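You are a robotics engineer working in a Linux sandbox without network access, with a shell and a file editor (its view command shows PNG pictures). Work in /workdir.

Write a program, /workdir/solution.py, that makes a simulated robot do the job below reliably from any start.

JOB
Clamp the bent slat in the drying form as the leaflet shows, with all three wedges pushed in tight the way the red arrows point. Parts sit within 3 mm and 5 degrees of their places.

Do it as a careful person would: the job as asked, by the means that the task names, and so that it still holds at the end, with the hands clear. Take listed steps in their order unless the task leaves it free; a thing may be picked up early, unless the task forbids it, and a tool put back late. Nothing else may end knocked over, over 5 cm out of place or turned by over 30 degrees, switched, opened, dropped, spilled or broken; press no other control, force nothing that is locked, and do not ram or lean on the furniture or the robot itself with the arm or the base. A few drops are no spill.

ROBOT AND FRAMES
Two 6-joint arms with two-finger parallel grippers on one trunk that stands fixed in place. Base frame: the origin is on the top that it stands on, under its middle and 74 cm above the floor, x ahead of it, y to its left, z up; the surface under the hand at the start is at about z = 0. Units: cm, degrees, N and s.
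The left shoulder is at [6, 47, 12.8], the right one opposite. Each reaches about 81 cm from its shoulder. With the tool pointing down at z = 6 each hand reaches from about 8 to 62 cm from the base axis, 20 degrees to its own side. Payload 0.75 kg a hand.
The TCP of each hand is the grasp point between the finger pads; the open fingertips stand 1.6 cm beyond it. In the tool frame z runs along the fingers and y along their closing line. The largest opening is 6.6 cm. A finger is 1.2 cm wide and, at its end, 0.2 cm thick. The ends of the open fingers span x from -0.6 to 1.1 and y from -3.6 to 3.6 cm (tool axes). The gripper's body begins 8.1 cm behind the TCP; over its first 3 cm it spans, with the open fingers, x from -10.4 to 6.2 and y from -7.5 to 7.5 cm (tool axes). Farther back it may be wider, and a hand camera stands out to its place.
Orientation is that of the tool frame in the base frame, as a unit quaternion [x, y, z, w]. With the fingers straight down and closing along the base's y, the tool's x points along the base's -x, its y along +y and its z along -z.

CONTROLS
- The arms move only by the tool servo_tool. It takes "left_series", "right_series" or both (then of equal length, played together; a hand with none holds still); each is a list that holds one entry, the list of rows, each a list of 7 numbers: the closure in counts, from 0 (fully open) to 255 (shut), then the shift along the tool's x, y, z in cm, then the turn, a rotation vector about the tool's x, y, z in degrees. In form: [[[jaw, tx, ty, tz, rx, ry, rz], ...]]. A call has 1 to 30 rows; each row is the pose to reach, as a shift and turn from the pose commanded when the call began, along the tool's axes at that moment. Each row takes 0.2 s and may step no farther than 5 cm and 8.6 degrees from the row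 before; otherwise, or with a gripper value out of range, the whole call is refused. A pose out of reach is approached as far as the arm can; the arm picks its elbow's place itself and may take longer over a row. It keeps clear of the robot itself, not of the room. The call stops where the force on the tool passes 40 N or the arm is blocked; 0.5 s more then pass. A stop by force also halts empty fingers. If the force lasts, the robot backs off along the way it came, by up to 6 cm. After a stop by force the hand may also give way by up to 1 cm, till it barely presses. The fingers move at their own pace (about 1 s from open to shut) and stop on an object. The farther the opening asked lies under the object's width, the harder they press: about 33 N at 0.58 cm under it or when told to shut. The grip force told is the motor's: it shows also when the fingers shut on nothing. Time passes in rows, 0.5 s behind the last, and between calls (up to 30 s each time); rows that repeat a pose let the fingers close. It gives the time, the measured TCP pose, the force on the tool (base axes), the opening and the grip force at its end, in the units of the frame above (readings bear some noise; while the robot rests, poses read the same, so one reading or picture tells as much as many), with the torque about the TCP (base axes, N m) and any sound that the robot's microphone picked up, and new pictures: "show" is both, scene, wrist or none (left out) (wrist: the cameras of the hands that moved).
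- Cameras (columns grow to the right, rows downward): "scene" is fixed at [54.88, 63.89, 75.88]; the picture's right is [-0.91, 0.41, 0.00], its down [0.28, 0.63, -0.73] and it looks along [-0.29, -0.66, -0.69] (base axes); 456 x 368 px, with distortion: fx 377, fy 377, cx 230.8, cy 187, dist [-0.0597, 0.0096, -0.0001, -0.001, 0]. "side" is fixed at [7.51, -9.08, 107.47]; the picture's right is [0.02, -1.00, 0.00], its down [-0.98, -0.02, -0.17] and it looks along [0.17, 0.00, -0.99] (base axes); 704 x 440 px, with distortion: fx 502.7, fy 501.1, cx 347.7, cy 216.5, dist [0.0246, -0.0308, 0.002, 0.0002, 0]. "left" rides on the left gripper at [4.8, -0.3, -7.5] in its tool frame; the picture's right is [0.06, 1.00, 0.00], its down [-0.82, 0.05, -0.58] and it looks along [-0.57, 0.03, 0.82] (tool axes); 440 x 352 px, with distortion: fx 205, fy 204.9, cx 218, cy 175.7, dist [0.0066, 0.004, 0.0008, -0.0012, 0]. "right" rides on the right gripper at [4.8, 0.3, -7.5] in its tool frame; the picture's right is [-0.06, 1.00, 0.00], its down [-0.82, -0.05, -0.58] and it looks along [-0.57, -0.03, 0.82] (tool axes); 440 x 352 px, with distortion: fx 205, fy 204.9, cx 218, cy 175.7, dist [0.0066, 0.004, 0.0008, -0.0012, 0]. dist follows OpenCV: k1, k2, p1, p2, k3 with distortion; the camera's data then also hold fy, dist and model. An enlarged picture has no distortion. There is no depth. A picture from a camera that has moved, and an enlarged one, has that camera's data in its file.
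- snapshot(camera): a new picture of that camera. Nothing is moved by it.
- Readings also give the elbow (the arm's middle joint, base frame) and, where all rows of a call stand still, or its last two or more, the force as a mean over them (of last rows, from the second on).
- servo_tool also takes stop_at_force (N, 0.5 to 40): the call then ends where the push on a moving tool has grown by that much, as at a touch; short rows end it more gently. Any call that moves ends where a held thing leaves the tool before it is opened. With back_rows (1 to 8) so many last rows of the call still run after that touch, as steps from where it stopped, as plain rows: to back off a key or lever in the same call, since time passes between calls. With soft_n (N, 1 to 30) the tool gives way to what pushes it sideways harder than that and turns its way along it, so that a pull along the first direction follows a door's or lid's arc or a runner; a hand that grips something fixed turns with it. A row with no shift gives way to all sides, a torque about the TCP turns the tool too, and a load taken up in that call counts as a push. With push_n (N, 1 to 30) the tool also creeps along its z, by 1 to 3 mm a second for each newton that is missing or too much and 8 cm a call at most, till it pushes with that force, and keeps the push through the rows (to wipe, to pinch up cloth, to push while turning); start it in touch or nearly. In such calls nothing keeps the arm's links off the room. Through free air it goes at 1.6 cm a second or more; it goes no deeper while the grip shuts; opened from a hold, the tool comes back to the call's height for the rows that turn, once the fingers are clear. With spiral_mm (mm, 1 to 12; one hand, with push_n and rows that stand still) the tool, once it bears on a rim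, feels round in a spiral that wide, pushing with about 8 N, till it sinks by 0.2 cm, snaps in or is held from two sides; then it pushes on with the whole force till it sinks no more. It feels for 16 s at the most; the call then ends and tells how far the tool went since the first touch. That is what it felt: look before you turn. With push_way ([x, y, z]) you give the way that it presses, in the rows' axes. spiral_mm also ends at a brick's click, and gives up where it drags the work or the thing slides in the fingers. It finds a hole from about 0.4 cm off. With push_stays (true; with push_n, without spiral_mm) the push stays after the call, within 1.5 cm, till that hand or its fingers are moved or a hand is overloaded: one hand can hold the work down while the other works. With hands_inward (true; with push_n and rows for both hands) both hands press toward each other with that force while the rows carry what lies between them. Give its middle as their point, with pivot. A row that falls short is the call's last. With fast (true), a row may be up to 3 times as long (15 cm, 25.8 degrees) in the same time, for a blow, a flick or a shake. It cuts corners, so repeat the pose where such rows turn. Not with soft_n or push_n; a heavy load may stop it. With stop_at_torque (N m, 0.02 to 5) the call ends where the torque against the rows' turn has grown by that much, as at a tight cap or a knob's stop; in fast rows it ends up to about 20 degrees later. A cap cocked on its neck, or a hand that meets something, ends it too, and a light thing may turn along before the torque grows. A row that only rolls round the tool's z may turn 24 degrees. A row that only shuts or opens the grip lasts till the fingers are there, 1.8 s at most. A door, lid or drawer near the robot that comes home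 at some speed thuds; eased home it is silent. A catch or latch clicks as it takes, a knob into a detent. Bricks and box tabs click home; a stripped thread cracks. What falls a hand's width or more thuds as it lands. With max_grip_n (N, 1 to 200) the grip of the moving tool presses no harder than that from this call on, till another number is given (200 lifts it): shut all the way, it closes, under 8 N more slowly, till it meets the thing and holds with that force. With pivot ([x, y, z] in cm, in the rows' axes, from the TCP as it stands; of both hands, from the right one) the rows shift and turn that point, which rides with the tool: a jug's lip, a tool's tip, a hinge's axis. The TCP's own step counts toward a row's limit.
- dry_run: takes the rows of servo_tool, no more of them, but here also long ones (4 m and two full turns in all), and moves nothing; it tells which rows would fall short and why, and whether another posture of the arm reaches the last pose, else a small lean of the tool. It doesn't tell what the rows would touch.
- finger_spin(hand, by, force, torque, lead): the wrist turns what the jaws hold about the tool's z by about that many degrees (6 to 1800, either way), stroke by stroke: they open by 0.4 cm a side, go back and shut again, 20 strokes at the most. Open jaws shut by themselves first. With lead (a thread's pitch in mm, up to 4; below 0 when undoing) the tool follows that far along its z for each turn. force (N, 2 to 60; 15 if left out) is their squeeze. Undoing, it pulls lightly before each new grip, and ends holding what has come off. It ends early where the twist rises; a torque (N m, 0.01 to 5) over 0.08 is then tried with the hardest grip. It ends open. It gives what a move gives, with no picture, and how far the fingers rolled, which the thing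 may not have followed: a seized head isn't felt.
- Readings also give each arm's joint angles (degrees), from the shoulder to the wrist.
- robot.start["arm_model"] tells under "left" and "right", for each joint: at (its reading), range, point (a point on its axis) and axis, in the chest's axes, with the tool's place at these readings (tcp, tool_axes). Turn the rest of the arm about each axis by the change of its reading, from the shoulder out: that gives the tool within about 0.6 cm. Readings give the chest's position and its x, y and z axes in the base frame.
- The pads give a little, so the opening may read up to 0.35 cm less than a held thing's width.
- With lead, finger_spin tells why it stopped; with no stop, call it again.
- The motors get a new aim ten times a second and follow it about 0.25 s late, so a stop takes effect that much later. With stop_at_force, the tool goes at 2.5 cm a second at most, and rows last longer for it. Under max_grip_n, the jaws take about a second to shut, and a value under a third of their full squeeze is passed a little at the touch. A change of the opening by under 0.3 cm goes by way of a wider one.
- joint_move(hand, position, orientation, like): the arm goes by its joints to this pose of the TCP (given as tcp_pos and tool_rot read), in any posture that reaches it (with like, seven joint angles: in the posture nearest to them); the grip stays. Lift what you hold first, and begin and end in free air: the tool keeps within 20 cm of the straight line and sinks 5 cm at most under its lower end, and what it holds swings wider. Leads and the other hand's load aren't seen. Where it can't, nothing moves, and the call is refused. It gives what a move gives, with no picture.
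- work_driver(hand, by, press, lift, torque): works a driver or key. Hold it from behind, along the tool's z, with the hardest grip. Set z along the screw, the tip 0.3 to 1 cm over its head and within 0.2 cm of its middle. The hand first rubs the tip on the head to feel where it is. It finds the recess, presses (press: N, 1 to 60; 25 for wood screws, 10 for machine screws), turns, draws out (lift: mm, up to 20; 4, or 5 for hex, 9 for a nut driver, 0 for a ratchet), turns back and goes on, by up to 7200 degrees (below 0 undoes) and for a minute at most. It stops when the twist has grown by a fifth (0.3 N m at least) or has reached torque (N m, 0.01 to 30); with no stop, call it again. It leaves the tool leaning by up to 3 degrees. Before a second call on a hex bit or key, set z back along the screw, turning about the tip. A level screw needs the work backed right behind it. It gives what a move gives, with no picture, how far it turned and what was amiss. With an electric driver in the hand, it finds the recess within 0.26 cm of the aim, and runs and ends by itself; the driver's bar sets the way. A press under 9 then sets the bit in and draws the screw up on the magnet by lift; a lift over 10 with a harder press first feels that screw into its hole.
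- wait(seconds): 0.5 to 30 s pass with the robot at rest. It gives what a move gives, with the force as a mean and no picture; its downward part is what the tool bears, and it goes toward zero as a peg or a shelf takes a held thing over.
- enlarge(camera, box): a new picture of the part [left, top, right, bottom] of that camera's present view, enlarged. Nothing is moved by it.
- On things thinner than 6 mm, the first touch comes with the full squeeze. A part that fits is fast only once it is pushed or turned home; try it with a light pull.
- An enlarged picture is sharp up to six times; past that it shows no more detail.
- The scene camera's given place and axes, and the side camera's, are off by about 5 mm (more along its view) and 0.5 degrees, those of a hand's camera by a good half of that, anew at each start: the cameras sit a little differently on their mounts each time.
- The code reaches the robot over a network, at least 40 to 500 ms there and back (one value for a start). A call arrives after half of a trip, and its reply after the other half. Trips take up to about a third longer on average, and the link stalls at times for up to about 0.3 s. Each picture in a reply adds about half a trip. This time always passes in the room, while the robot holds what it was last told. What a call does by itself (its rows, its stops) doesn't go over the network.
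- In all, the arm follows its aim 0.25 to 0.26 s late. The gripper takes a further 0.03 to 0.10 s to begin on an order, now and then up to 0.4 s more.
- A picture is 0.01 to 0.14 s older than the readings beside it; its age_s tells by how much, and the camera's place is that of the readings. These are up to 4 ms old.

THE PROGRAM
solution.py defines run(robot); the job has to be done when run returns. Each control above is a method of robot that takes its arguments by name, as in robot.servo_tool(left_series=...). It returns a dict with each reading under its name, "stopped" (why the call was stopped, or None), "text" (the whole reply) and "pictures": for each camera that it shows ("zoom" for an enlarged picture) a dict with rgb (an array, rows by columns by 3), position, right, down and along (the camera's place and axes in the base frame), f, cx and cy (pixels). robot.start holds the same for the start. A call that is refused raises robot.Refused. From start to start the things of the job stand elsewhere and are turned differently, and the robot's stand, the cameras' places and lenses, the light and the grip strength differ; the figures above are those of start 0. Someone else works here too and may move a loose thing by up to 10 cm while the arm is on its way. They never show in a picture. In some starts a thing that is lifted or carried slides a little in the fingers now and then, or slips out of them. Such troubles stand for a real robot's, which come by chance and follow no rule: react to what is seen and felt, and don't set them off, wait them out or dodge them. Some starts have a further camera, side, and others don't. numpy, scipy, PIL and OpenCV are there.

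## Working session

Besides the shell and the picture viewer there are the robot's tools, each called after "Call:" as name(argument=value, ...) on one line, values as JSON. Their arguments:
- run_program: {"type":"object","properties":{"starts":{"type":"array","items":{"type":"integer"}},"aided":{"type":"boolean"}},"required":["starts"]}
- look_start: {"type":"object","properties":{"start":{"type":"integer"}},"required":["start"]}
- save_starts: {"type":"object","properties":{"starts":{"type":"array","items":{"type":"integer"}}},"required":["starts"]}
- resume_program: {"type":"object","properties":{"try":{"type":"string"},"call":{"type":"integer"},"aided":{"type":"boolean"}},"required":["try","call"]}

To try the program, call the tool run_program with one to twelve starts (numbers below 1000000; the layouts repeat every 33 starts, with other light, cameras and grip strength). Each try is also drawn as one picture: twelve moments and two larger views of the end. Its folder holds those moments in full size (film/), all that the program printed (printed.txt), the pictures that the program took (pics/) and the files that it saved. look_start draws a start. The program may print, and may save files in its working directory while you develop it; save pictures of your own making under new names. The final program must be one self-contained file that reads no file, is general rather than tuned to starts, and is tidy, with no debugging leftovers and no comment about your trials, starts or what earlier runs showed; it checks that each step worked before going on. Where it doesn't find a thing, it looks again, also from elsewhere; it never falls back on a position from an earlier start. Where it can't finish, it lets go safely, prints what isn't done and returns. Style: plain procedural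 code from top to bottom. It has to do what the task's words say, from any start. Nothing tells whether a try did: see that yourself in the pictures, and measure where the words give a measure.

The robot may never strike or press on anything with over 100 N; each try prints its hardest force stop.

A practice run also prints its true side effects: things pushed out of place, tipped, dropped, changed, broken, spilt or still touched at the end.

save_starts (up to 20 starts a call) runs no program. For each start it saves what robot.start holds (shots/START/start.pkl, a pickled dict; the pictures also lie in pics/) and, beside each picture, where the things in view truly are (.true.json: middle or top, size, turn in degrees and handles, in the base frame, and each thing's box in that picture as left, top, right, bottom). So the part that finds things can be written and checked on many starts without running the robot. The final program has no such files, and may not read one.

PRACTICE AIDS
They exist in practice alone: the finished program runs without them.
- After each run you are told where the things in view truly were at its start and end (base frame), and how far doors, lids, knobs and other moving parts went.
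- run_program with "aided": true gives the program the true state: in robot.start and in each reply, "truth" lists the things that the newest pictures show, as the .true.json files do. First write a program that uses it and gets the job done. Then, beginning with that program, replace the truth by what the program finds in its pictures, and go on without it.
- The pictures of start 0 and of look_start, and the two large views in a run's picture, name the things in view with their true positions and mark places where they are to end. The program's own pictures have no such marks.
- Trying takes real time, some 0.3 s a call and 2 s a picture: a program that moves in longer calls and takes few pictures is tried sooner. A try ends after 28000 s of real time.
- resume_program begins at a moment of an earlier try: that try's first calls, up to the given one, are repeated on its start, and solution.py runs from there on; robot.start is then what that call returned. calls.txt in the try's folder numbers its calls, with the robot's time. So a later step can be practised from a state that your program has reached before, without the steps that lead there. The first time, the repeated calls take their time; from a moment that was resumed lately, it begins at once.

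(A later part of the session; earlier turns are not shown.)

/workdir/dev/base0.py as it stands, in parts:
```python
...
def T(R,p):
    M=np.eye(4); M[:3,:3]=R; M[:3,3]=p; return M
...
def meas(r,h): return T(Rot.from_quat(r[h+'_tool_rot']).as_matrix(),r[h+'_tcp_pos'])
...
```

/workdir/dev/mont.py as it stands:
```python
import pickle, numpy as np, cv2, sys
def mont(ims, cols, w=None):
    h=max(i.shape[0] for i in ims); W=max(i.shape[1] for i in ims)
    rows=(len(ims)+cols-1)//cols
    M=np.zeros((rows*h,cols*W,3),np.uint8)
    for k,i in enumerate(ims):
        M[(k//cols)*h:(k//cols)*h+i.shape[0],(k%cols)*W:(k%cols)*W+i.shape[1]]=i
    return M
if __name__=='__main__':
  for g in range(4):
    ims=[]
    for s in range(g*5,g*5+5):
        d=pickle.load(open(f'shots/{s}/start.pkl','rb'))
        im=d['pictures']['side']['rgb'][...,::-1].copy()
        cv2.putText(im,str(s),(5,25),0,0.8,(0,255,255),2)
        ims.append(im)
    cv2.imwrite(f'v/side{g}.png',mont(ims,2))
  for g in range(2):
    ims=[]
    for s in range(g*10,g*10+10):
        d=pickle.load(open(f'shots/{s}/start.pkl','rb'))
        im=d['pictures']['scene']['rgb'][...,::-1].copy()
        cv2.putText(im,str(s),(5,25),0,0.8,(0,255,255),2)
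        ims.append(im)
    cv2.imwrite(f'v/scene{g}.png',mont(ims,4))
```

Call:
run_program(starts=[0,8], aided=true)

```text
start 0: the program ran to its end; ended at 153 s after 64 calls; force stops 0; side effects: none; picture: runs/004_start0/film.png
truly, at the start (base frame, cm): bent slat middle [18.2, 4.5, 2.6], turned 92.0 degrees; curved clamping block middle [41.2, 29.2, 1.5], turned 21.0 degrees; bench dog middle [45.4, -16.2, 3.8], turned 171.0 degrees; wedge middle [18.1, -33.1, 2.1], turned -138.0 degrees; bench dog middle [28.2, -32.7, 3.8], turned 45.0 degrees; wedge middle [42.7, -34.1, 2.1], turned 153.0 degrees; bench dog middle [47.3, -11.7, 3.8], turned 113.0 degrees; wedge middle [47.4, 3.3, 2.1], turned -85.0 degrees; dog stand middle [35.0, -25.0, 1.3], turned -90.0 degrees; leaflet middle [61.4, -4.6, 13.3], turned -88.0 degrees
truly, at the end (base frame, cm): bent slat middle [18.2, 4.5, 2.6], turned 92.0 degrees; curved clamping block middle [41.2, 29.2, 1.5], turned 21.0 degrees; bench dog middle [45.4, -16.2, 3.8], turned 171.0 degrees; wedge middle [18.1, -33.1, 2.1], turned -138.0 degrees; bench dog middle [28.2, -32.7, 3.8], turned 45.0 degrees; wedge middle [42.7, -34.1, 2.1], turned 153.0 degrees; bench dog middle [47.3, -11.7, 3.8], turned 113.0 degrees; wedge middle [47.4, 3.3, 2.1], turned -85.0 degrees; wide splat middle [31.2, 64.7, 1.0], turned -1.0 degrees; narrow slat middle [22.5, 64.7, 1.0], turned 2.0 degrees; narrow slat middle [39.7, 64.7, 1.0], turned -3.0 degrees; round peg middle [47.0, 64.0, 2.3], turned -90.0 degrees; dog stand middle [35.0, -25.0, 1.3], turned -90.0 degrees; peg stand middle [47.0, 66.5, 0.9], turned -90.0 degrees; round peg middle [47.0, 69.0, 2.3], turned -90.0 degrees; seat board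 middle [28.3, -84.5, 0.8], turned -91.0 degrees
 w 6.58 None
right t 97.6 cmd [32.2  -8.3  15.09] err [-0.07 -0.14 -0.15] [-0.5 -0.2 -0.3] F [-3.6, -5.3, -1.8] w 6.58 None
right t 99.8 cmd [29.22 -8.02 22.82] err [-0.18 -0.08 -0.15] [-0.4 -0.2 -0.3] F [-3.3, -5.4, -3.4] w 6.58 None
right t 102.3 cmd [34.31 -6.49 14.85] err [ 0.22 -0.05  0.35] [-0.4 -0.5  0.1] F [1.5, -0.4, 2.1] w 6.58 None
right t 106.2 cmd [21.03  0.39 17.07] err [ 0.05 -0.13 -0.32] [-0.9 -0.4  0.2] F [-0.6, -8.0, -2.0] w 6.58 None
right t 111.1 cmd [27.23 -6.14 18.88] err [-0.02  0.2  -1.12] [-1.5  0.1 -0. ] F [1.8, 2.8, -1.2] w 6.58 None
right t 115.6 cmd [29.42 -5.4  27.4 ] err [ 0.22  0.34 -1.05] [-1.2  0.3  0.2] F [5.6, 9.6, 4.8] w 6.58 None
right t 117.5 cmd [20.22 -0.74 25.56] err [-0.21  0.17 -0.23] [-0.7 -0.3  0.4] F [-1.0, -9.6, -4.3] w 6.58 None
right t 119.8 cmd [26.55  2.1  13.09] err [0.09 0.   0.01] [-0.4 -0.7  0.1] F [0.5, 1.5, 3.1] w 6.58 None
right t 125.3 cmd [33.22 -9.71 13.51] err [-0.03 -0.06 -0.05] [-0.4 -0.   0.1] F [-4.7, -4.2, -1.6] w 6.58 None
right t 129.6 cmd [30.63  0.86 13.73] err [ 0.14 -0.05 -0.25] [-0.4 -0.1  0.2] F [-4.2, -8.7, -2.7] w 6.58 None
right t 133.4 cmd [ 36.74 -14.06  20.22] err [ 0.18  0.05 -0.86] [-0.9  0.7 -0.3] F [3.4, 3.1, -0.9] w 6.58 None
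right t 135.2 cmd [ 27.   -12.42  19.07] err [ 0.24  0.04 -0.38] [-0.8  0.2  0.4] F [3.6, 4.8, 1.0] w 6.58 None
right t 139.5 cmd [28.97  2.31 13.27] err [ 0.12 -0.12 -0.23] [-0.4 -0.1 -0.4] F [-4.1, -9.5, -2.7] w 6.58 None
right t 143.8 cmd [29.52 -2.42 13.14] err [ 0.23  0.21 -0.62] [-0.7 -0.2  0.2] F [3.2, 6.4, 0.8] w 6.58 None
right t 148.7 cmd [21.85 -3.07 13.22] err [ 0.09 -0.1  -0.22] [-0.5 -0.2  0.4] F [0.3, -4.3, 0.1] w 6.58 None
right t 150.8 cmd [27.98 -3.79 28.35] err [ 0.09 -0.01 -0.21] [-0.3 -0.7 -0.3] F [-4.3, -8.5, -6.6] w 6.58 None
time_s: 153.3
left_tcp_pos: [30.03, 44.97, 29.62]
left_tool_rot: [-0.001, 1.0, 0.001, -0.006]
left_contact_force: [0.3, 0.4, -0.4]
left_ft_torque: [0.02, -0.02, 0.04]
left_grip_width: 6.6
left_grasp_force: 0.0
left_joint angles: [4.9, -20.5, 0.0, 97.7, -0.1, 103.5, 5.0]
left_elbow: [1.14, 47.18, 43.29]
right_tcp_pos: [28.16, -50.04, 29.74]
right_tool_rot: [0.004, 1.0, 0.0, -0.005]
right_contact_force: [3.0, 0.2, 3.1]
right_ft_torque: [-0.02, 0.16, -0.02]
right_grip_width: 6.58
right_grasp_force: 0.1
right_joint angles: [-7.7, -23.6, 0.0, 100.0, -0.1, 104.2, -7.4]
right_elbow: [-0.34, -46.04, 42.65]
chest position: [-0.02, 0.01, 12.81]
chest axes: [[1.0, -0.0001, 0.0], [0.0001, 1.0, 0.0], [0.0, 0.0, 1.0]]

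start 8: the program ran to its end; ended at 159 s after 64 calls; force stops 0; side effects: none; picture: runs/004_start8/film.png
truly, at the start (base frame, cm): bent slat middle [37.5, 19.6, 2.6], turned 11.0 degrees; curved clamping block middle [37.0, 35.1, 1.5], turned -19.0 degrees; bench dog middle [19.2, -24.9, 3.8], turned -172.0 degrees; wedge middle [46.8, -28.7, 2.1], turned -88.0 degrees; bench dog middle [21.3, 1.9, 3.8], turned 103.0 degrees; wedge middle [28.0, -32.0, 2.1], turned 32.0 degrees; bench dog middle [53.4, -36.4, 3.8], turned 121.0 degrees; wedge middle [23.8, -41.6, 2.1], turned -59.0 degrees; dog stand middle [35.0, -25.0, 1.3], turned -90.0 degrees; leaflet middle [62.7, -1.5, 13.3], turned -90.0 degrees
truly, at the end (base frame, cm): bent slat middle [37.5, 19.6, 2.6], turned 11.0 degrees; curved clamping block middle [37.0, 35.1, 1.5], turned -19.0 degrees; bench dog middle [19.2, -24.9, 3.8], turned -172.0 degrees; wedge middle [46.8, -28.7, 2.1], turned -88.0 degrees; bench dog middle [21.3, 1.9, 3.8], turned 103.0 degrees; wedge middle [28.0, -32.0, 2.1], turned 32.0 degrees; bench dog middle [53.4, -36.4, 3.8], turned 121.0 degrees; wedge middle [23.8, -41.6, 2.1], turned -59.0 degrees; wide splat middle [31.2, 64.7, 1.0], turned -1.0 degrees; narrow slat middle [22.5, 64.7, 1.0], turned 2.0 degrees; narrow slat middle [39.7, 64.7, 1.0], turned -3.0 degrees; round peg middle [47.0, 64.0, 2.3], turned -90.0 degrees; dog stand middle [35.0, -25.0, 1.3], turned -90.0 degrees; peg stand middle [47.0, 66.5, 0.9], turned -90.0 degrees; round peg middle [47.0, 69.0, 2.3], turned -90.0 degrees; seat board middle [28.3, -84.5, 0.8], turned -91.0 degrees
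2.8, -5.2, -2.2] w 6.6 None
right t 101.3 cmd [32.2  -8.3  15.09] err [-0.11 -0.2   0.  ] [-0.3 -0.2  0.1] F [-4.4, -4.0, -1.9] w 6.6 None
right t 103.5 cmd [29.22 -8.02 22.82] err [-0.04 -0.07  0.02] [-0.3  0.1 -0.4] F [-2.5, -6.1, -3.9] w 6.6 None
right t 106.2 cmd [34.31 -6.49 14.85] err [ 0.13 -0.03  0.48] [ 0.1 -0.5  0. ] F [0.5, 1.0, 1.5] w 6.6 None
right t 110.2 cmd [21.03  0.39 17.07] err [ 0.21 -0.13 -0.04] [-0.6 -0.2  0.1] F [0.4, -5.0, -1.6] w 6.6 None
right t 115.3 cmd [27.23 -6.14 18.88] err [ 0.06  0.26 -1.15] [-1.4  0.2 -0.2] F [2.4, 5.1, -0.7] w 6.6 None
right t 119.9 cmd [29.42 -5.4  27.4 ] err [ 0.16  0.37 -0.97] [-1.3  0.3  0. ] F [5.7, 9.5, 4.8] w 6.6 None
right t 121.9 cmd [20.22 -0.74 25.56] err [-0.17 -0.13 -0.12] [-0.4 -0.3  0.3] F [-2.1, -9.4, -4.3] w 6.6 None
right t 124.3 cmd [26.55  2.1  13.09] err [0.2  0.12 0.32] [ 0.2 -0.7  0.3] F [-0.9, -1.9, 1.4] w 6.6 None
right t 129.9 cmd [33.22 -9.71 13.51] err [-0.1  -0.07 -0.01] [-0.1 -0.1 -0.1] F [-5.2, -4.4, -1.7] w 6.6 None
right t 134.4 cmd [30.63  0.86 13.73] err [ 0.19 -0.11 -0.15] [-0.3  0.1 -0.2] F [-3.7, -8.4, -1.8] w 6.6 None
right t 138.2 cmd [ 36.74 -14.06  20.22] err [ 0.17  0.06 -1.05] [-1.   0.7 -0. ] F [1.9, 2.0, -1.0] w 6.6 None
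right t 140.0 cmd [ 27.   -12.42  19.07] err [ 0.37  0.15 -0.21] [-0.6  0.2  0.2] F [3.0, 3.7, 0.7] w 6.6 None
right t 144.4 cmd [28.97  2.31 13.27] err [ 0.17 -0.05 -0.14] [-0.5 -0.1 -0.4] F [-3.2, -10.4, -1.9] w 6.6 None
right t 148.9 cmd [29.52 -2.42 13.14] err [ 0.06  0.18 -0.95] [-1.2  0.3  0.3] F [5.4, 9.6, 1.0] w 6.6 None
right t 154.0 cmd [21.85 -3.07 13.22] err [ 0.19 -0.17 -0.04] [-0.5 -0.1  0.1] F [-1.0, -6.4, -0.6] w 6.6 None
right t 156.2 cmd [27.98 -3.79 28.35] err [ 0.25 -0.15  0.15] [-0.7 -0.4 -0.3] F [-4.3, -9.0, -5.7] w 6.6 None
time_s: 158.8
left_tcp_pos: [29.99, 45.03, 29.69]
left_tool_rot: [0.0, 1.0, 0.002, -0.005]
left_contact_force: [0.4, 0.1, 0.1]
left_ft_torque: [0.01, 0.0, 0.0]
left_grip_width: 6.64
left_grasp_force: 0.0
left_joint angles: [4.8, -20.5, 0.0, 97.7, -0.1, 103.5, 4.8]
left_elbow: [1.08, 47.46, 42.87]
right_tcp_pos: [28.24, -49.98, 29.71]
right_tool_rot: [-0.001, 1.0, 0.001, -0.009]
right_contact_force: [3.9, -0.7, 2.8]
right_ft_torque: [-0.04, 0.04, -0.03]
right_grip_width: 6.6
right_grasp_force: 0.0
right_joint angles: [-7.6, -23.2, 0.0, 99.8, 0.0, 104.5, -7.7]
right_elbow: [-0.44, -46.42, 42.52]
chest position: [-0.03, -0.02, 12.81]
chest axes: [[1.0, -0.0001, 0.0], [0.0001, 1.0, 0.0], [0.0, 0.0, 1.0]]
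```

```bash
cd /workdir; cat > dev/vis0.py <<'EOF'
import numpy as np, cv2, pickle
from scipy.spatial.transform import Rotation as Rot
from scipy.ndimage import gaussian_filter1d
from base0 import T,rz,ry,rx,meas
np.set_printoptions(precision=2,suppress=True,linewidth=160)
def twist(x): return T(Rot.from_rotvec(x[3:6],degrees=True).as_matrix(),x[:3])
def untwist(M): return np.r_[M[:3,3],Rot.from_matrix(M[:3,:3]).as_rotvec(degrees=True)]
inv=np.linalg.inv
def app(M,p): return np.asarray(p)@M[:3,:3].T+M[:3,3]
def view(p):
    rgb=p['rgb']; f=p['f']; K=np.array([[f,0,p['cx']],[0,p.get('fy',f),p['cy']],[0,0,1]])
    if p.get('dist') is not None: rgb=cv2.undistort(rgb,K,np.array(p['dist'],float))
    R=Rot.from_matrix(np.c_[p['right'],p['down'],p['along']]).as_matrix()
    l=np.log(cv2.GaussianBlur(rgb.astype(np.float32),(0,0),0.7)+8)
    feat=np.dstack([l.mean(2),2*(l[...,0]-l[...,1]),2*(l[...,1]-l[...,2])])
    return dict(rgb=rgb,K=K,C=T(R,p['position']),feat=feat)
def proj(K,pc):
    z=np.maximum(pc[...,2:],0.3)
    return pc[...,:2]/z*[K[0,0],K[1,1]]+K[:2,2]
def sample(img,uv):
    uv=uv.astype(np.float32); sh=uv.shape[:-1]; u=uv.reshape(-1,sh[-1],2)
    return cv2.remap(img,u[...,0],u[...,1],cv2.INTER_LINEAR,borderMode=cv2.BORDER_REPLICATE).reshape(*sh,*img.shape[2:])
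def prism(outline,z0,z1,counts=None,step=0.5,ref=None):
    a=np.asarray(outline,float); b=np.roll(a,-1,0); r=a if ref is None else np.asarray(ref,float)
    L=np.linalg.norm(np.roll(r,-1,0)-r,axis=1); t=(b-a)/np.linalg.norm(b-a,axis=1)[:,None]; n=np.c_[t[:,1],-t[:,0],0*L]
    rows=[]
    for i in range(len(a)):
        m=max(1,int(round(L[i]/step)))
        for s in (np.arange(m)+.5)/m:
            p=a[i]+(b[i]-a[i])*s
            rows.append([*p,z1,*t[i],0,0,0,1,*n[i]])
            if z0 is not None: rows.append([*p,z0,*t[i],0,0,0,-1,*n[i]])
        if z0 is not None and t[i]@t[i-1]<0.9:
            for s in np.linspace(.15,.85,5): rows.append([*a[i],z0+(z1-z0)*s,0,0,1,*n[i-1],*n[i]])
    return np.array(rows)
def hidden(p,c,solid):
    a,z0,z1=solid; a=np.asarray(a); e=np.roll(a,-1,0)-a; d=c-p; d=d/np.linalg.norm(d,axis=1)[:,None]
    w=a[None]-p[:,None,:2]; den=d[:,None,0]*e[None,:,1]-d[:,None,1]*e[None,:,0]+1e-12
    s=(w[...,0]*e[None,:,1]-w[...,1]*e[None,:,0])/den; u=(w[...,0]*d[:,None,1]-w[...,1]*d[:,None,0])/den
    z=p[:,None,2]+s*d[:,None,2]; hit=(u>=0)&(u<1)&(s>0.05)
    side=(hit&(z>z0)&(z<z1)).any(1)
    cap=((hit&(z>=z1)).sum(1)%2==1)&(p[:,2]<z1-0.05)
    return side|cap
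def arc(xc,R,h,n=24):
    a=np.radians(np.linspace(-h,h,n+1)); return np.c_[xc-R*np.cos(a),-R*np.sin(a)]
def circle(x,y,r,n=12):
    a=np.linspace(0,2*np.pi,n,endpoint=False); r=r/np.cos(np.pi/n); return np.c_[x+r*np.cos(a),y+r*np.sin(a)]
def search(v,M,E,solids,reach,mask=None):
    """M: object in camera. returns idx, normals, targets, strength"""
    c=inv(M)[:3,3]; d=c-E[:,:3]; d/=np.linalg.norm(d,axis=1)[:,None]
    ok=(np.einsum('ij,ij->i',d,E[:,6:9])>0.08)|(np.einsum('ij,ij->i',d,E[:,9:12])>0.15)
    for s in solids: ok&=~hidden(E[:,:3],c,s)
    pc=app(M,E[:,:3]); uv=proj(v['K'],pc); t=proj(v['K'],app(M,E[:,:3]+0.05*E[:,3:6]))-uv
    t/=np.linalg.norm(t,axis=1)[:,None]+1e-9; n=np.c_[t[:,1],-t[:,0]]
    H,W=v['rgb'].shape[:2]; ok&=(pc[:,2]>2)&(uv[:,0]>3)&(uv[:,0]<W-4)&(uv[:,1]>3)&(uv[:,1]<H-4)
    if mask is not None: ok&=sample(mask,uv[None])[0]==0
    i=np.flatnonzero(ok); uv,t,n=uv[i],t[i],n[i]
    if len(i)==0: return i,uv,n,None,None
    o=np.arange(-reach-2,reach+2.1,0.5)
    prof=sum(sample(v['feat'],uv[:,None]+n[:,None]*o[None,:,None]+t[:,None]*k) for k in(-1.5,0,1.5))/3
    g=np.linalg.norm(gaussian_filter1d(prof,1.5,axis=1,order=1),axis=2)*2
    return i,uv,n,o[4:-4],g[:,4:-4]
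def draw(v,uv,sc=2,col=(0,255,0),im=None):
    if im is None: im=cv2.resize(v['rgb'][...,::-1],None,fx=sc,fy=sc,interpolation=cv2.INTER_CUBIC)
    for p in uv: cv2.circle(im,tuple(np.int32(((p+.5)*sc-.5)*8)),6,col,-1,cv2.LINE_AA,3)
    return im
G0=dict(bx=9,by=18,bz=2.8,fb=8.1,fy=13.55,ax=0.5,R=30,fz=6.5,sa=27.3,s0=28.6,s1=33.3,st=1.7,sz=4.8,
  h0x=-3.84,h0y=11.48,h1x=-5.73,h1y=.34,h2x=-4.04,h2y=-10.95,hr=.83,scx=7.65,scy=16.65,scr=.4,ar=36.6,a0=5.1,a1=3.3,a2=2.2,aw=.17,ah=.55,aa=18)
def form(g,g0=None):
    def outl(g):
        xc=g['ax']+g['R']; o=[]
        o.append(([(-g['bx'],-g['by']),(g['bx'],-g['by']),(g['bx'],g['by']),(-g['bx'],g['by'])],0,g['bz']))
        o.append((np.r_[arc(xc,g['R'],np.degrees(np.arcsin(g['fy']/g['R'])),48),[(g['fb'],-g['fy']),(g['fb'],g['fy'])]],g['bz'],g['fz']))
        for s in(1,-1):
            a=np.radians(g['sa']); r=np.array([-np.cos(a),s*np.sin(a)]); t=np.array([np.sin(a),s*np.cos(a)]); c=np.array([xc,0])
            o.append(([c+r*g['s0'],c+r*g['s0']+t*g['st'],c+r*g['s1']+t*g['st'],c+r*g['s1']][::s],g['bz'],g['sz']))
        for k in range(3): o.append((circle(g[f'h{k}x'],g[f'h{k}y'],g['hr']),None,g['bz']))
        for sx in(1,-1):
            for sy in(1,-1): o.append((circle(sx*g['scx'],sy*g['scy'],g['scr'],6),None,g['bz']))
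        for k in(1,0,-1):
            a=np.radians(g['aa']*k); r=np.array([-np.cos(a),np.sin(a)]); t=np.array([np.sin(a),np.cos(a)]); c=np.array([xc,0])+r*g['ar']
            o.append(([c-t*u+r*w for u,w in[(g['a0'],g['aw']),(g['a0'],-g['aw']),(g['a1'],-g['aw']),(g['a1'],-g['ah']),(g['a2'],0),(g['a1'],g['ah']),(g['a1'],g['aw'])]],None,g['bz']))
        return o
    o=outl(g); r=outl(g0 or G0)
    E=[prism(a,z0,z1,ref=b[0],step=0.6) for (a,z0,z1),b in zip(o,r)]
    return np.vstack(E),o[:4],np.concatenate([np.full(len(e),k) for k,e in enumerate(E)])
def fingermask(v):
    l=v['feat']; m=(l[...,0]<np.log(62))&(np.abs(l[...,1])<0.45)
    m=cv2.morphologyEx(m.astype(np.uint8),cv2.MORPH_OPEN,np.ones((5,5)))
    n,lab,st,_=cv2.connectedComponentsWithStats(m)
    m=np.isin(lab,[k for k in range(1,n) if st[k,4]>2500])
    return cv2.dilate(m.astype(np.uint8),np.ones((9,9)))*255
def pick(o,g,sig):
    w=g*np.exp(-0.5*(o/sig)**2)[None]; pk=(g>=np.roll(g,1,1))&(g>np.roll(g,-1,1)); pk[:,[0,-1]]=False
    k=np.argmax(np.minimum(g,0.12)*np.exp(-0.5*(o/sig)**2)[None]*pk,1); r=np.arange(len(g)); k=np.clip(k,1,len(o)-2)
    a,b,c=g[r,k-1],g[r,k],g[r,k+1]
    return o[k]+0.5*np.clip(0.5*(a-c)/np.minimum(a-2*b+c,-1e-9),-.5,.5),b*pk[r,k]
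def fit6(v,M,E,solids,mask,reaches=(10,6,4,3,2,2)):
    for reach in reaches:
        i,uv,n,o,g=search(v,M,E,solids,reach,mask)
        if len(i)<20: return M,None
        off,s=pick(o,g,reach*0.7); tgt=np.einsum('ij,ij->i',uv,n)+off; w0=np.clip(s/0.08,0,1)
        f=lambda x:np.einsum('ij,ij->i',proj(v['K'],app(twist(x)@M,E[i,:3])),n)-tgt
        r=f(np.zeros(6)); J=np.array([(f(np.eye(6)[k]*1e-3)-r)/1e-3 for k in range(6)]).T; x=np.zeros(6)
        for it in range(8):
            w=w0/(1+((r+J@x)/(0.2*reach))**2)
            x=-np.linalg.solve(J.T@(J*w[:,None])+np.eye(6)*0.5,J.T@(w*r))
        M=twist(x)@M
    res=r+J@x
    return M,dict(i=i,uv=uv,n=n,tgt=tgt,w=w0,res=res,q=np.mean((abs(res)<0.8)*(w0>0.3)))
EOF
cat > dev/cal1.py <<'EOF'
import sys; sys.path.insert(0,'dev')
from vis0 import *
from mont import mont
E,S,K=form(G0)
F=T(np.eye(3),[35,-1.5,0])
def coarse(v,M,mask,rng):
    # red arrows + edges, search over image-plane rotations
    ft=cv2.GaussianBlur(v['feat'],(0,0),1.5); gx=cv2.Sobel(ft,cv2.CV_32F,1,0)/8; gy=cv2.Sobel(ft,cv2.CV_32F,0,1)/8
    gx[mask>0]=0; gy[mask>0]=0
    i,uv,n,o,g=search(v,M,E,S,1,None); best=[]
    if len(i)<30: return []
    for roll in np.arange(-6,6.1,1.5):
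        a=np.array([[x,y,roll] for x in np.arange(-rng,rng+.1,.75) for y in np.arange(-rng,rng+.1,.75)])
        R=Rot.from_rotvec(a,degrees=True).as_matrix(); pc=np.einsum('kij,nj->kni',R,app(M,E[i,:3])); u=proj(v['K'],pc)
        s=np.linalg.norm(sample(gx,u)*n[None,:,0,None]+sample(gy,u)*n[None,:,1,None],axis=2)
        s=np.minimum(s,0.08)*((u[...,0]>0)&(u[...,0]<440)&(u[...,1]>0)&(u[...,1]<352))
        s=s.mean(1); k=s.argmax(); best.append((s[k],T(R[k],[0,0,0])@M))
    return [b[1] for b in sorted(best,key=lambda b:-b[0])[:3]]
out=[]
for run in sys.argv[1:]:
    L=pickle.load(open(f'runs/{run}/log.pkl','rb')); ims=[]
    for e in L:
        if e[0]=='move' and e[3].get('pictures'):
            h=e[1]; r=e[3]; v=view(r['pictures'][h]); mask=fingermask(v); M0=inv(v['C'])@F
            c=[fit6(v,M,E,S,mask) for M in coarse(v,M0,mask,9)]; c=[x for x in c if x[1]]
            if not c: continue
            M,info=max(c,key=lambda x:x[1]['q']*len(x[1]['i']))
            Ct=F@inv(M); P=meas(r,h); Pt=Ct@inv(v['C'])@P
            print(h,len(info['i']),round(info['q'],2),'dp',Pt[:3,3]-P[:3,3],'dr',untwist(Pt@inv(P))[3:],'tool',untwist(inv(P)@Pt)[3:],np.array(r[h+'_joint angles'])[[0,1,3,4,5,6]])
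            out.append(dict(run=run,h=h,r=r,M=M,q=info['q'],kind='plain',pic=r['pictures'][h],cmd=e[2]))
            ims.append(draw(v,info['uv'],1))
        elif e[0]=='zoom': out.append(dict(run=run,h=h,r=r,M=M,q=info['q'],kind='zoom',pic=e[3]['pictures']['zoom']))
    cv2.imwrite(f'v/{run}.png',mont(ims[::4],4))
pickle.dump(out,open('dev/cal1.pkl','wb'))
EOF
python3 dev/cal1.py 004_start0 004_start8 | head -44
```

```text
left 240 0.78 dp [-0.19 -1.18 -0.37] dr [ 0.6  -4.09 -0.5 ] tool [-3.29  1.88  1.73] [ 42.8  17.6  82.7  22.8  75.2 -69.5]
left 212 0.71 dp [-0.67 -1.1  -0.53] dr [-0.85 -3.   -1.03] tool [-0.16  3.13  0.99] [  61.4   31.1   54.8   -1.5   93.5 -132.2]
left 186 0.55 dp [-0.81 -1.15  0.05] dr [-1.16 -5.84 -0.19] tool [-2.48  5.38  0.65] [  53.5   38.7   49.5    8.2   94.2 -112. ]
left 277 0.73 dp [ 0.17 -1.05  0.06] dr [ 1.14 -3.68 -0.34] tool [-2.93  0.73  2.41] [ 41.8   0.1 105.9  30.9  52.5 -55.3]
left 320 0.62 dp [ 0.14 -0.49 -0.35] dr [-0.83 -1.98 -0.54] tool [ 1.66 -1.2   0.85] [61.3 38.8 38.5  6.6 97.4 93.9]
left 316 0.73 dp [-0.03 -1.49 -0.18] dr [ 0.51 -3.56 -0.31] tool [-2.9   1.71  1.29] [ 44.5   4.9  82.6  12.3  81.9 -67.8]
left 274 0.6 dp [ 0.08 -0.29 -0.14] dr [-1.37 -1.81 -1.23] tool [ 2.26 -0.3   1.21] [ 63.3  32.1  52.   -0.7  95.3 108.1]
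left 312 0.59 dp [ 0.53 -1.07  0.3 ] dr [-1.2  -1.42 -1.47] tool [ 0.17 -2.08  1.12] [ 70.3  36.4  42.5 -13.1  97.3  26.6]
left 206 0.84 dp [-0.27 -1.8  -0.26] dr [ 0.08 -3.39 -0.63] tool [-2.62  1.83  1.29] [ 56.9  25.5  53.9   5.7  90.8 -66.3]
left 213 0.88 dp [-0.52 -1.48 -0.35] dr [ 0.11 -4.17 -0.3 ] tool [-2.56  2.95  1.49] [ 49.2  25.5  61.3  16.5  84.8 -86.9]
left 237 0.68 dp [ 0.22 -1.11  0.19] dr [ 0.57 -3.27 -0.67] tool [-2.55 -0.02  2.23] [ 50.5   5.1  97.3  21.5  54.5 -36.2]
left 214 0.81 dp [ 0.02 -1.7  -0.27] dr [ 0.02 -3.09 -0.26] tool [-2.86  0.62  1.03] [ 53.9  21.2  56.   10.2  92.2 -46.4]
left 270 0.73 dp [ 0.26 -1.45 -0.22] dr [-0.2  -2.71 -0.83] tool [-2.5  -0.64  1.19] [ 58.4  21.1  65.2   3.8  86.9 -21.9]
left 262 0.71 dp [ 0.24 -1.34 -0.27] dr [-0.16 -3.12 -0.77] tool [-2.95 -0.47  1.18] [ 55.5  22.9  69.2   8.2  84.4 -27.4]
left 228 0.81 dp [-0.2  -1.34 -0.28] dr [ 0.49 -4.14 -0.46] tool [-3.3   1.82  1.84] [ 44.8  16.8  79.4  20.9  75.1 -68.2]
left 196 0.82 dp [-0.39 -1.7  -0.39] dr [-0.1  -3.46 -0.32] tool [-3.    1.46  0.98] [ 55.4  35.7  38.1   8.5  98.6 -60. ]
left 225 0.81 dp [-0.31 -1.56 -0.4 ] dr [ 0.07 -3.84 -0.43] tool [-3.06  2.06  1.14] [ 48.6  23.7  60.6  12.1  91.6 -72.3]
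left 250 0.77 dp [ 0.06 -1.3  -0.23] dr [ 0.29 -3.35 -0.79] tool [-2.76  1.29  1.63] [ 48.4  11.4  86.5  15.7  74.9 -61.8]
left 187 0.82 dp [-0.13 -1.6  -0.27] dr [-0.15 -3.29 -0.54] tool [-2.99  0.88  1.19] [ 57.6  26.3  54.6   7.4  90.1 -50.7]
left 240 0.56 dp [-0.01 -1.07  0.18] dr [-0.03 -3.11 -1.5 ] tool [-1.25 -2.2   2.36] [64.1 23.6 75.8  0.2 61.  27.1]
left 217 0.66 dp [ 0.09 -1.27 -0.04] dr [-0.01 -3.   -1.15] tool [-2.6  -0.19  1.88] [ 58.9  21.7  78.6   8.2  67.1 -29.6]
left 241 0.61 dp [-0.4  -0.57 -0.3 ] dr [-1.27 -2.9  -1.12] tool [3.1  0.63 1.13] [ 64.   31.8  54.1  -4.   88.7 139.3]
right 220 0.7 dp [0.78 0.04 0.29] dr [-2.1  -0.98  0.93] tool [-0.79  1.93 -1.37] [ 67.5  26.   71.3 -13.   78.8 -71.1]
right 159 0.74 dp [ 0.75 -0.25  0.12] dr [-2.51 -1.06  1.28] tool [ 0.35  2.73 -1.22] [ 62.7  37.3  53.2   1.3  90.2 -42.7]
right 377 0.64 dp [ 0.71 -0.44  0.37] dr [-2.29  0.42  1.19] tool [ 2.17 -0.77 -1.25] [62.2 26.3 55.5 -1.1 96.5 92.8]
right 183 0.77 dp [ 0.44 -0.26 -0.01] dr [-2.33 -1.62  1.45] tool [ 0.77  2.8  -1.33] [ 52.6  39.9  47.7  10.6  90.9 -51.4]
right 385 0.71 dp [ 0.79 -0.37  0.33] dr [-2.04 -1.32  0.64] tool [ 1.61 -1.1  -1.59] [ 84.7  11.   91.6 -29.7  74.7  85.1]
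right 286 0.66 dp [ 0.8 -0.1  0.2] dr [-3.01 -0.8   1.2 ] tool [ 1.02  2.68 -1.71] [ 59.8  10.9  86.6  -2.1  70.7 -20.2]
right 176 0.82 dp [ 0.59 -0.24 -0.06] dr [-2.35 -0.66  2.06] tool [-1.01  2.28 -2.  ] [ 49.8  14.6  87.6  15.6  67.6 -69.8]
right 289 0.74 dp [0.83 0.06 0.3 ] dr [-2.48 -0.47  0.65] tool [-1.08  2.05 -1.21] [ 65.5  16.1  69.9 -14.   91.1 -66.1]
right 197 0.77 dp [ 0.34 -0.17 -0.25] dr [-2.3  -1.26  2.49] tool [-0.13  2.63 -2.48] [ 45.6  18.3  84.2  25.8  65.7 -58. ]
right 370 0.67 dp [ 0.56 -0.28  0.31] dr [-2.36 -1.19  0.7 ] tool [ 1.78 -1.57 -1.35] [ 80.5  29.1  62.2 -20.7  90.7  89.3]
right 236 0.66 dp [0.8  0.05 0.47] dr [-2.88 -1.    0.88] tool [ 0.24  2.87 -1.31] [ 68.7  22.5  69.7 -14.   90.7 -39.7]
right 401 0.72 dp [ 0.76 -0.41  0.18] dr [-2.76  0.24  0.78] tool [ 2.69 -0.81 -0.6 ] [ 58.3  25.6  47.1   5.9 104.   82.8]
right 470 0.63 dp [ 0.26 -0.52  0.17] dr [-2.05 -1.29  0.1 ] tool [ 1.22 -1.97 -0.69] [ 81.9  29.9  44.6 -22.7 107.5  98.5]
right 311 0.55 dp [ 0.2  -0.48  0.17] dr [-1.93 -1.5   1.18] tool [-0.6  -2.13 -1.57] [ 69.7  31.8  62.7  -6.9  78.5 137.1]
right 204 0.79 dp [ 0.45 -0.11 -0.09] dr [-2.43 -0.91  2.27] tool [-0.6   2.71 -2.04] [ 46.4  17.5  86.4  18.4  71.3 -67.7]
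right 267 0.57 dp [ 0.21 -0.37  0.03] dr [-2.84 -2.38  0.8 ] tool [ 3.32 -1.55 -0.97] [64.2 38.9 49.1 -4.2 90.9 48.2]
right 287 0.72 dp [ 0.16 -0.03  0.05] dr [-2.55 -1.47  2.06] tool [-0.54  2.75 -2.25] [ 37.9  10.7  85.9  21.5  74.  -80.3]
right 240 0.69 dp [ 0.66 -0.04  0.09] dr [-3.21  0.12  2.26] tool [-1.57  2.87 -2.17] [ 51.7  -6.6 110.7  17.9  50.4 -52.1]
right 174 0.74 dp [0.19 0.03 0.19] dr [-2.6  -1.75  0.9 ] tool [-3.1  -0.18 -1.  ] [  66.3   41.9   44.7   -4.    93.7 -152.3]
right 234 0.62 dp [ 0.8  -0.28  0.34] dr [-2.53 -0.74  1.03] tool [ 0.83  2.59 -0.81] [ 63.8  42.1  46.   -4.5 103.1 -29.1]
right 378 0.54 dp [ 0.53 -0.44  0.48] dr [-1.81 -1.13  1.23] tool [ 0.4  -1.57 -1.86] [ 83.5  24.2  81.4 -33.5  80.7 111.1]
right 433 0.74 dp [ 0.63 -0.33  0.13] dr [-2.89 -0.36  0.38] tool [ 2.76 -0.87 -0.49] [ 63.1  29.5  36.8  -0.3 110.5  73.6]Exception ignored on flushing sys.stdout:
BrokenPipeError: [Errno 32] Broken pipe
```

View /workdir/v/004_start0.png

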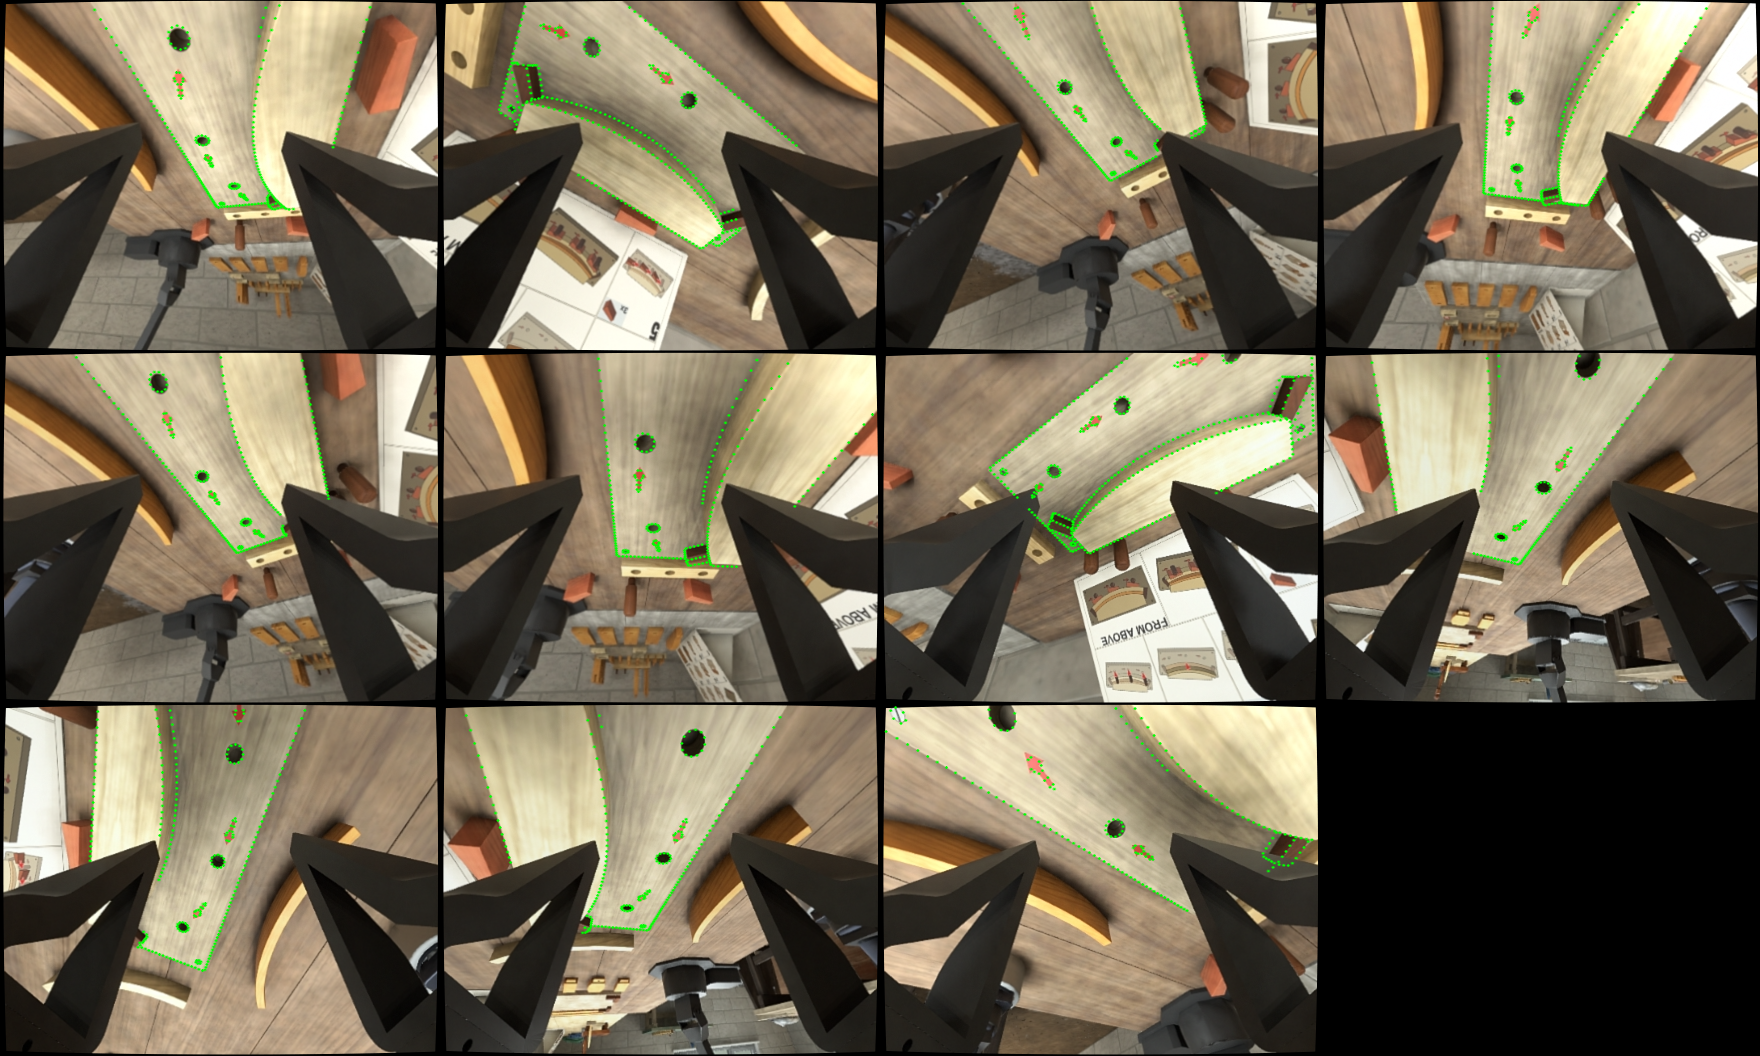

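```bash
cd /workdir; python3 dev/cal1.py 004_start0 004_start8 > /dev/null; cat > dev/cal2.py <<'EOF'
import sys; sys.path.insert(0,'dev')
from vis0 import *
from mont import mont
D=pickle.load(open('dev/cal1.pkl','rb'))
F=T(np.eye(3),[35,-1.5,0]); g=dict(G0)
V=[]
for d in D:
    v=view(d['pic']); V.append(dict(v=v,M=d['M'],mask=fingermask(v),d=d))
L=pickle.load(open('runs/003_start0/log.pkl','rb'))
Z=[e[3]['pictures']['zoom'] for e in L if e[0]=='zoom']
E,S,K=form(g)
for k in(0,1,2,3,4,9,10):
    v=view(Z[k]); M=inv(v['C'])@(T(np.eye(3),[34.9,-2.05,0.2]) if k<5 else T(np.eye(3),[34.1,-1.8,0.3]))
    M,info=fit6(v,M,E,S,None,(16,12,8,6,4,3)); V.append(dict(v=v,M=M,mask=None,d=None))
names=[k for k in g if k!='by']
for it,reach in enumerate((7,6,5,4,3,3,2,2)):
    E,S,K=form(g); dE=[]
    for k in names:
        g2=dict(g); g2[k]+=1e-3; dE.append((form(g2)[0][:,:3]-E[:,:3])/1e-3)
    H=np.eye(len(names))*1.0; b=np.zeros(len(names)); qs=[]
    for w in V:
        w['M'],info=fit6(w['v'],w['M'],E,S,w['mask'],(reach,reach)); w['info']=info
        if info is None: continue
        i,n=info['i'],info['n']; f=lambda M,P:np.einsum('ij,ij->i',proj(w['v']['K'],app(M,P)),n)-info['tgt']
        r=f(w['M'],E[i,:3]); Jp=np.array([(f(twist(np.eye(6)[k]*1e-3)@w['M'],E[i,:3])-r)/1e-3 for k in range(6)]).T
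        Jg=np.array([(f(w['M'],E[i,:3]+1e-3*d[i])-r)/1e-3 for d in dE]).T
        ww=info['w']/(1+(r/(0.35*reach))**2)
        A=np.linalg.inv(Jp.T@(Jp*ww[:,None])+np.eye(6)*.1); B=Jp.T@(Jg*ww[:,None])
        H+=Jg.T@(Jg*ww[:,None])-B.T@A@B; b+=Jg.T@(ww*r)-B.T@A@(Jp.T@(ww*r)); qs.append(info['q'])
    x=-np.linalg.solve(H,b)
    for k,dx in zip(names,x): g[k]+=dx
    print(it,np.mean(qs))
print({k:round(float(v),3) for k,v in g.items()})
for w in V:
    if w['d']: w['d']['M']=w['M']; w['d']['q']=w['info']['q'] if w['info'] else 0
pickle.dump((g,D),open('dev/cal2.pkl','wb'))
cv2.imwrite('v/a.png',mont([draw(w['v'],w['info']['uv'],1) for w in V[-6:-4]+V[-2:]],2))
EOF
python3 dev/cal2.py
```

```text
0 0.6988611631029648
1 0.9116703378439642
2 0.9330806490815682
3 0.9355881630853298
4 0.9354618474836056
5 0.9351020818711213
6 0.9344755368832838
7 0.9330151412070528
{'bx': 8.976, 'by': 18.0, 'bz': 2.743, 'fb': 8.228, 'fy': 13.615, 'ax': 0.562, 'R': 30.096, 'fz': 6.0, 'sa': 27.486, 's0': 28.63, 's1': 33.254, 'st': 1.564, 'sz': 4.125, 'h0x': -3.816, 'h0y': 11.412, 'h1x': -5.661, 'h1y': 0.249, 'h2x': -3.986, 'h2y': -10.933, 'hr': 0.777, 'scx': 7.574, 'scy': 16.616, 'scr': 0.357, 'ar': 36.721, 'a0': 4.79, 'a1': 3.213, 'a2': 2.022, 'aw': 0.198, 'ah': 0.694, 'aa': 17.949}
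```

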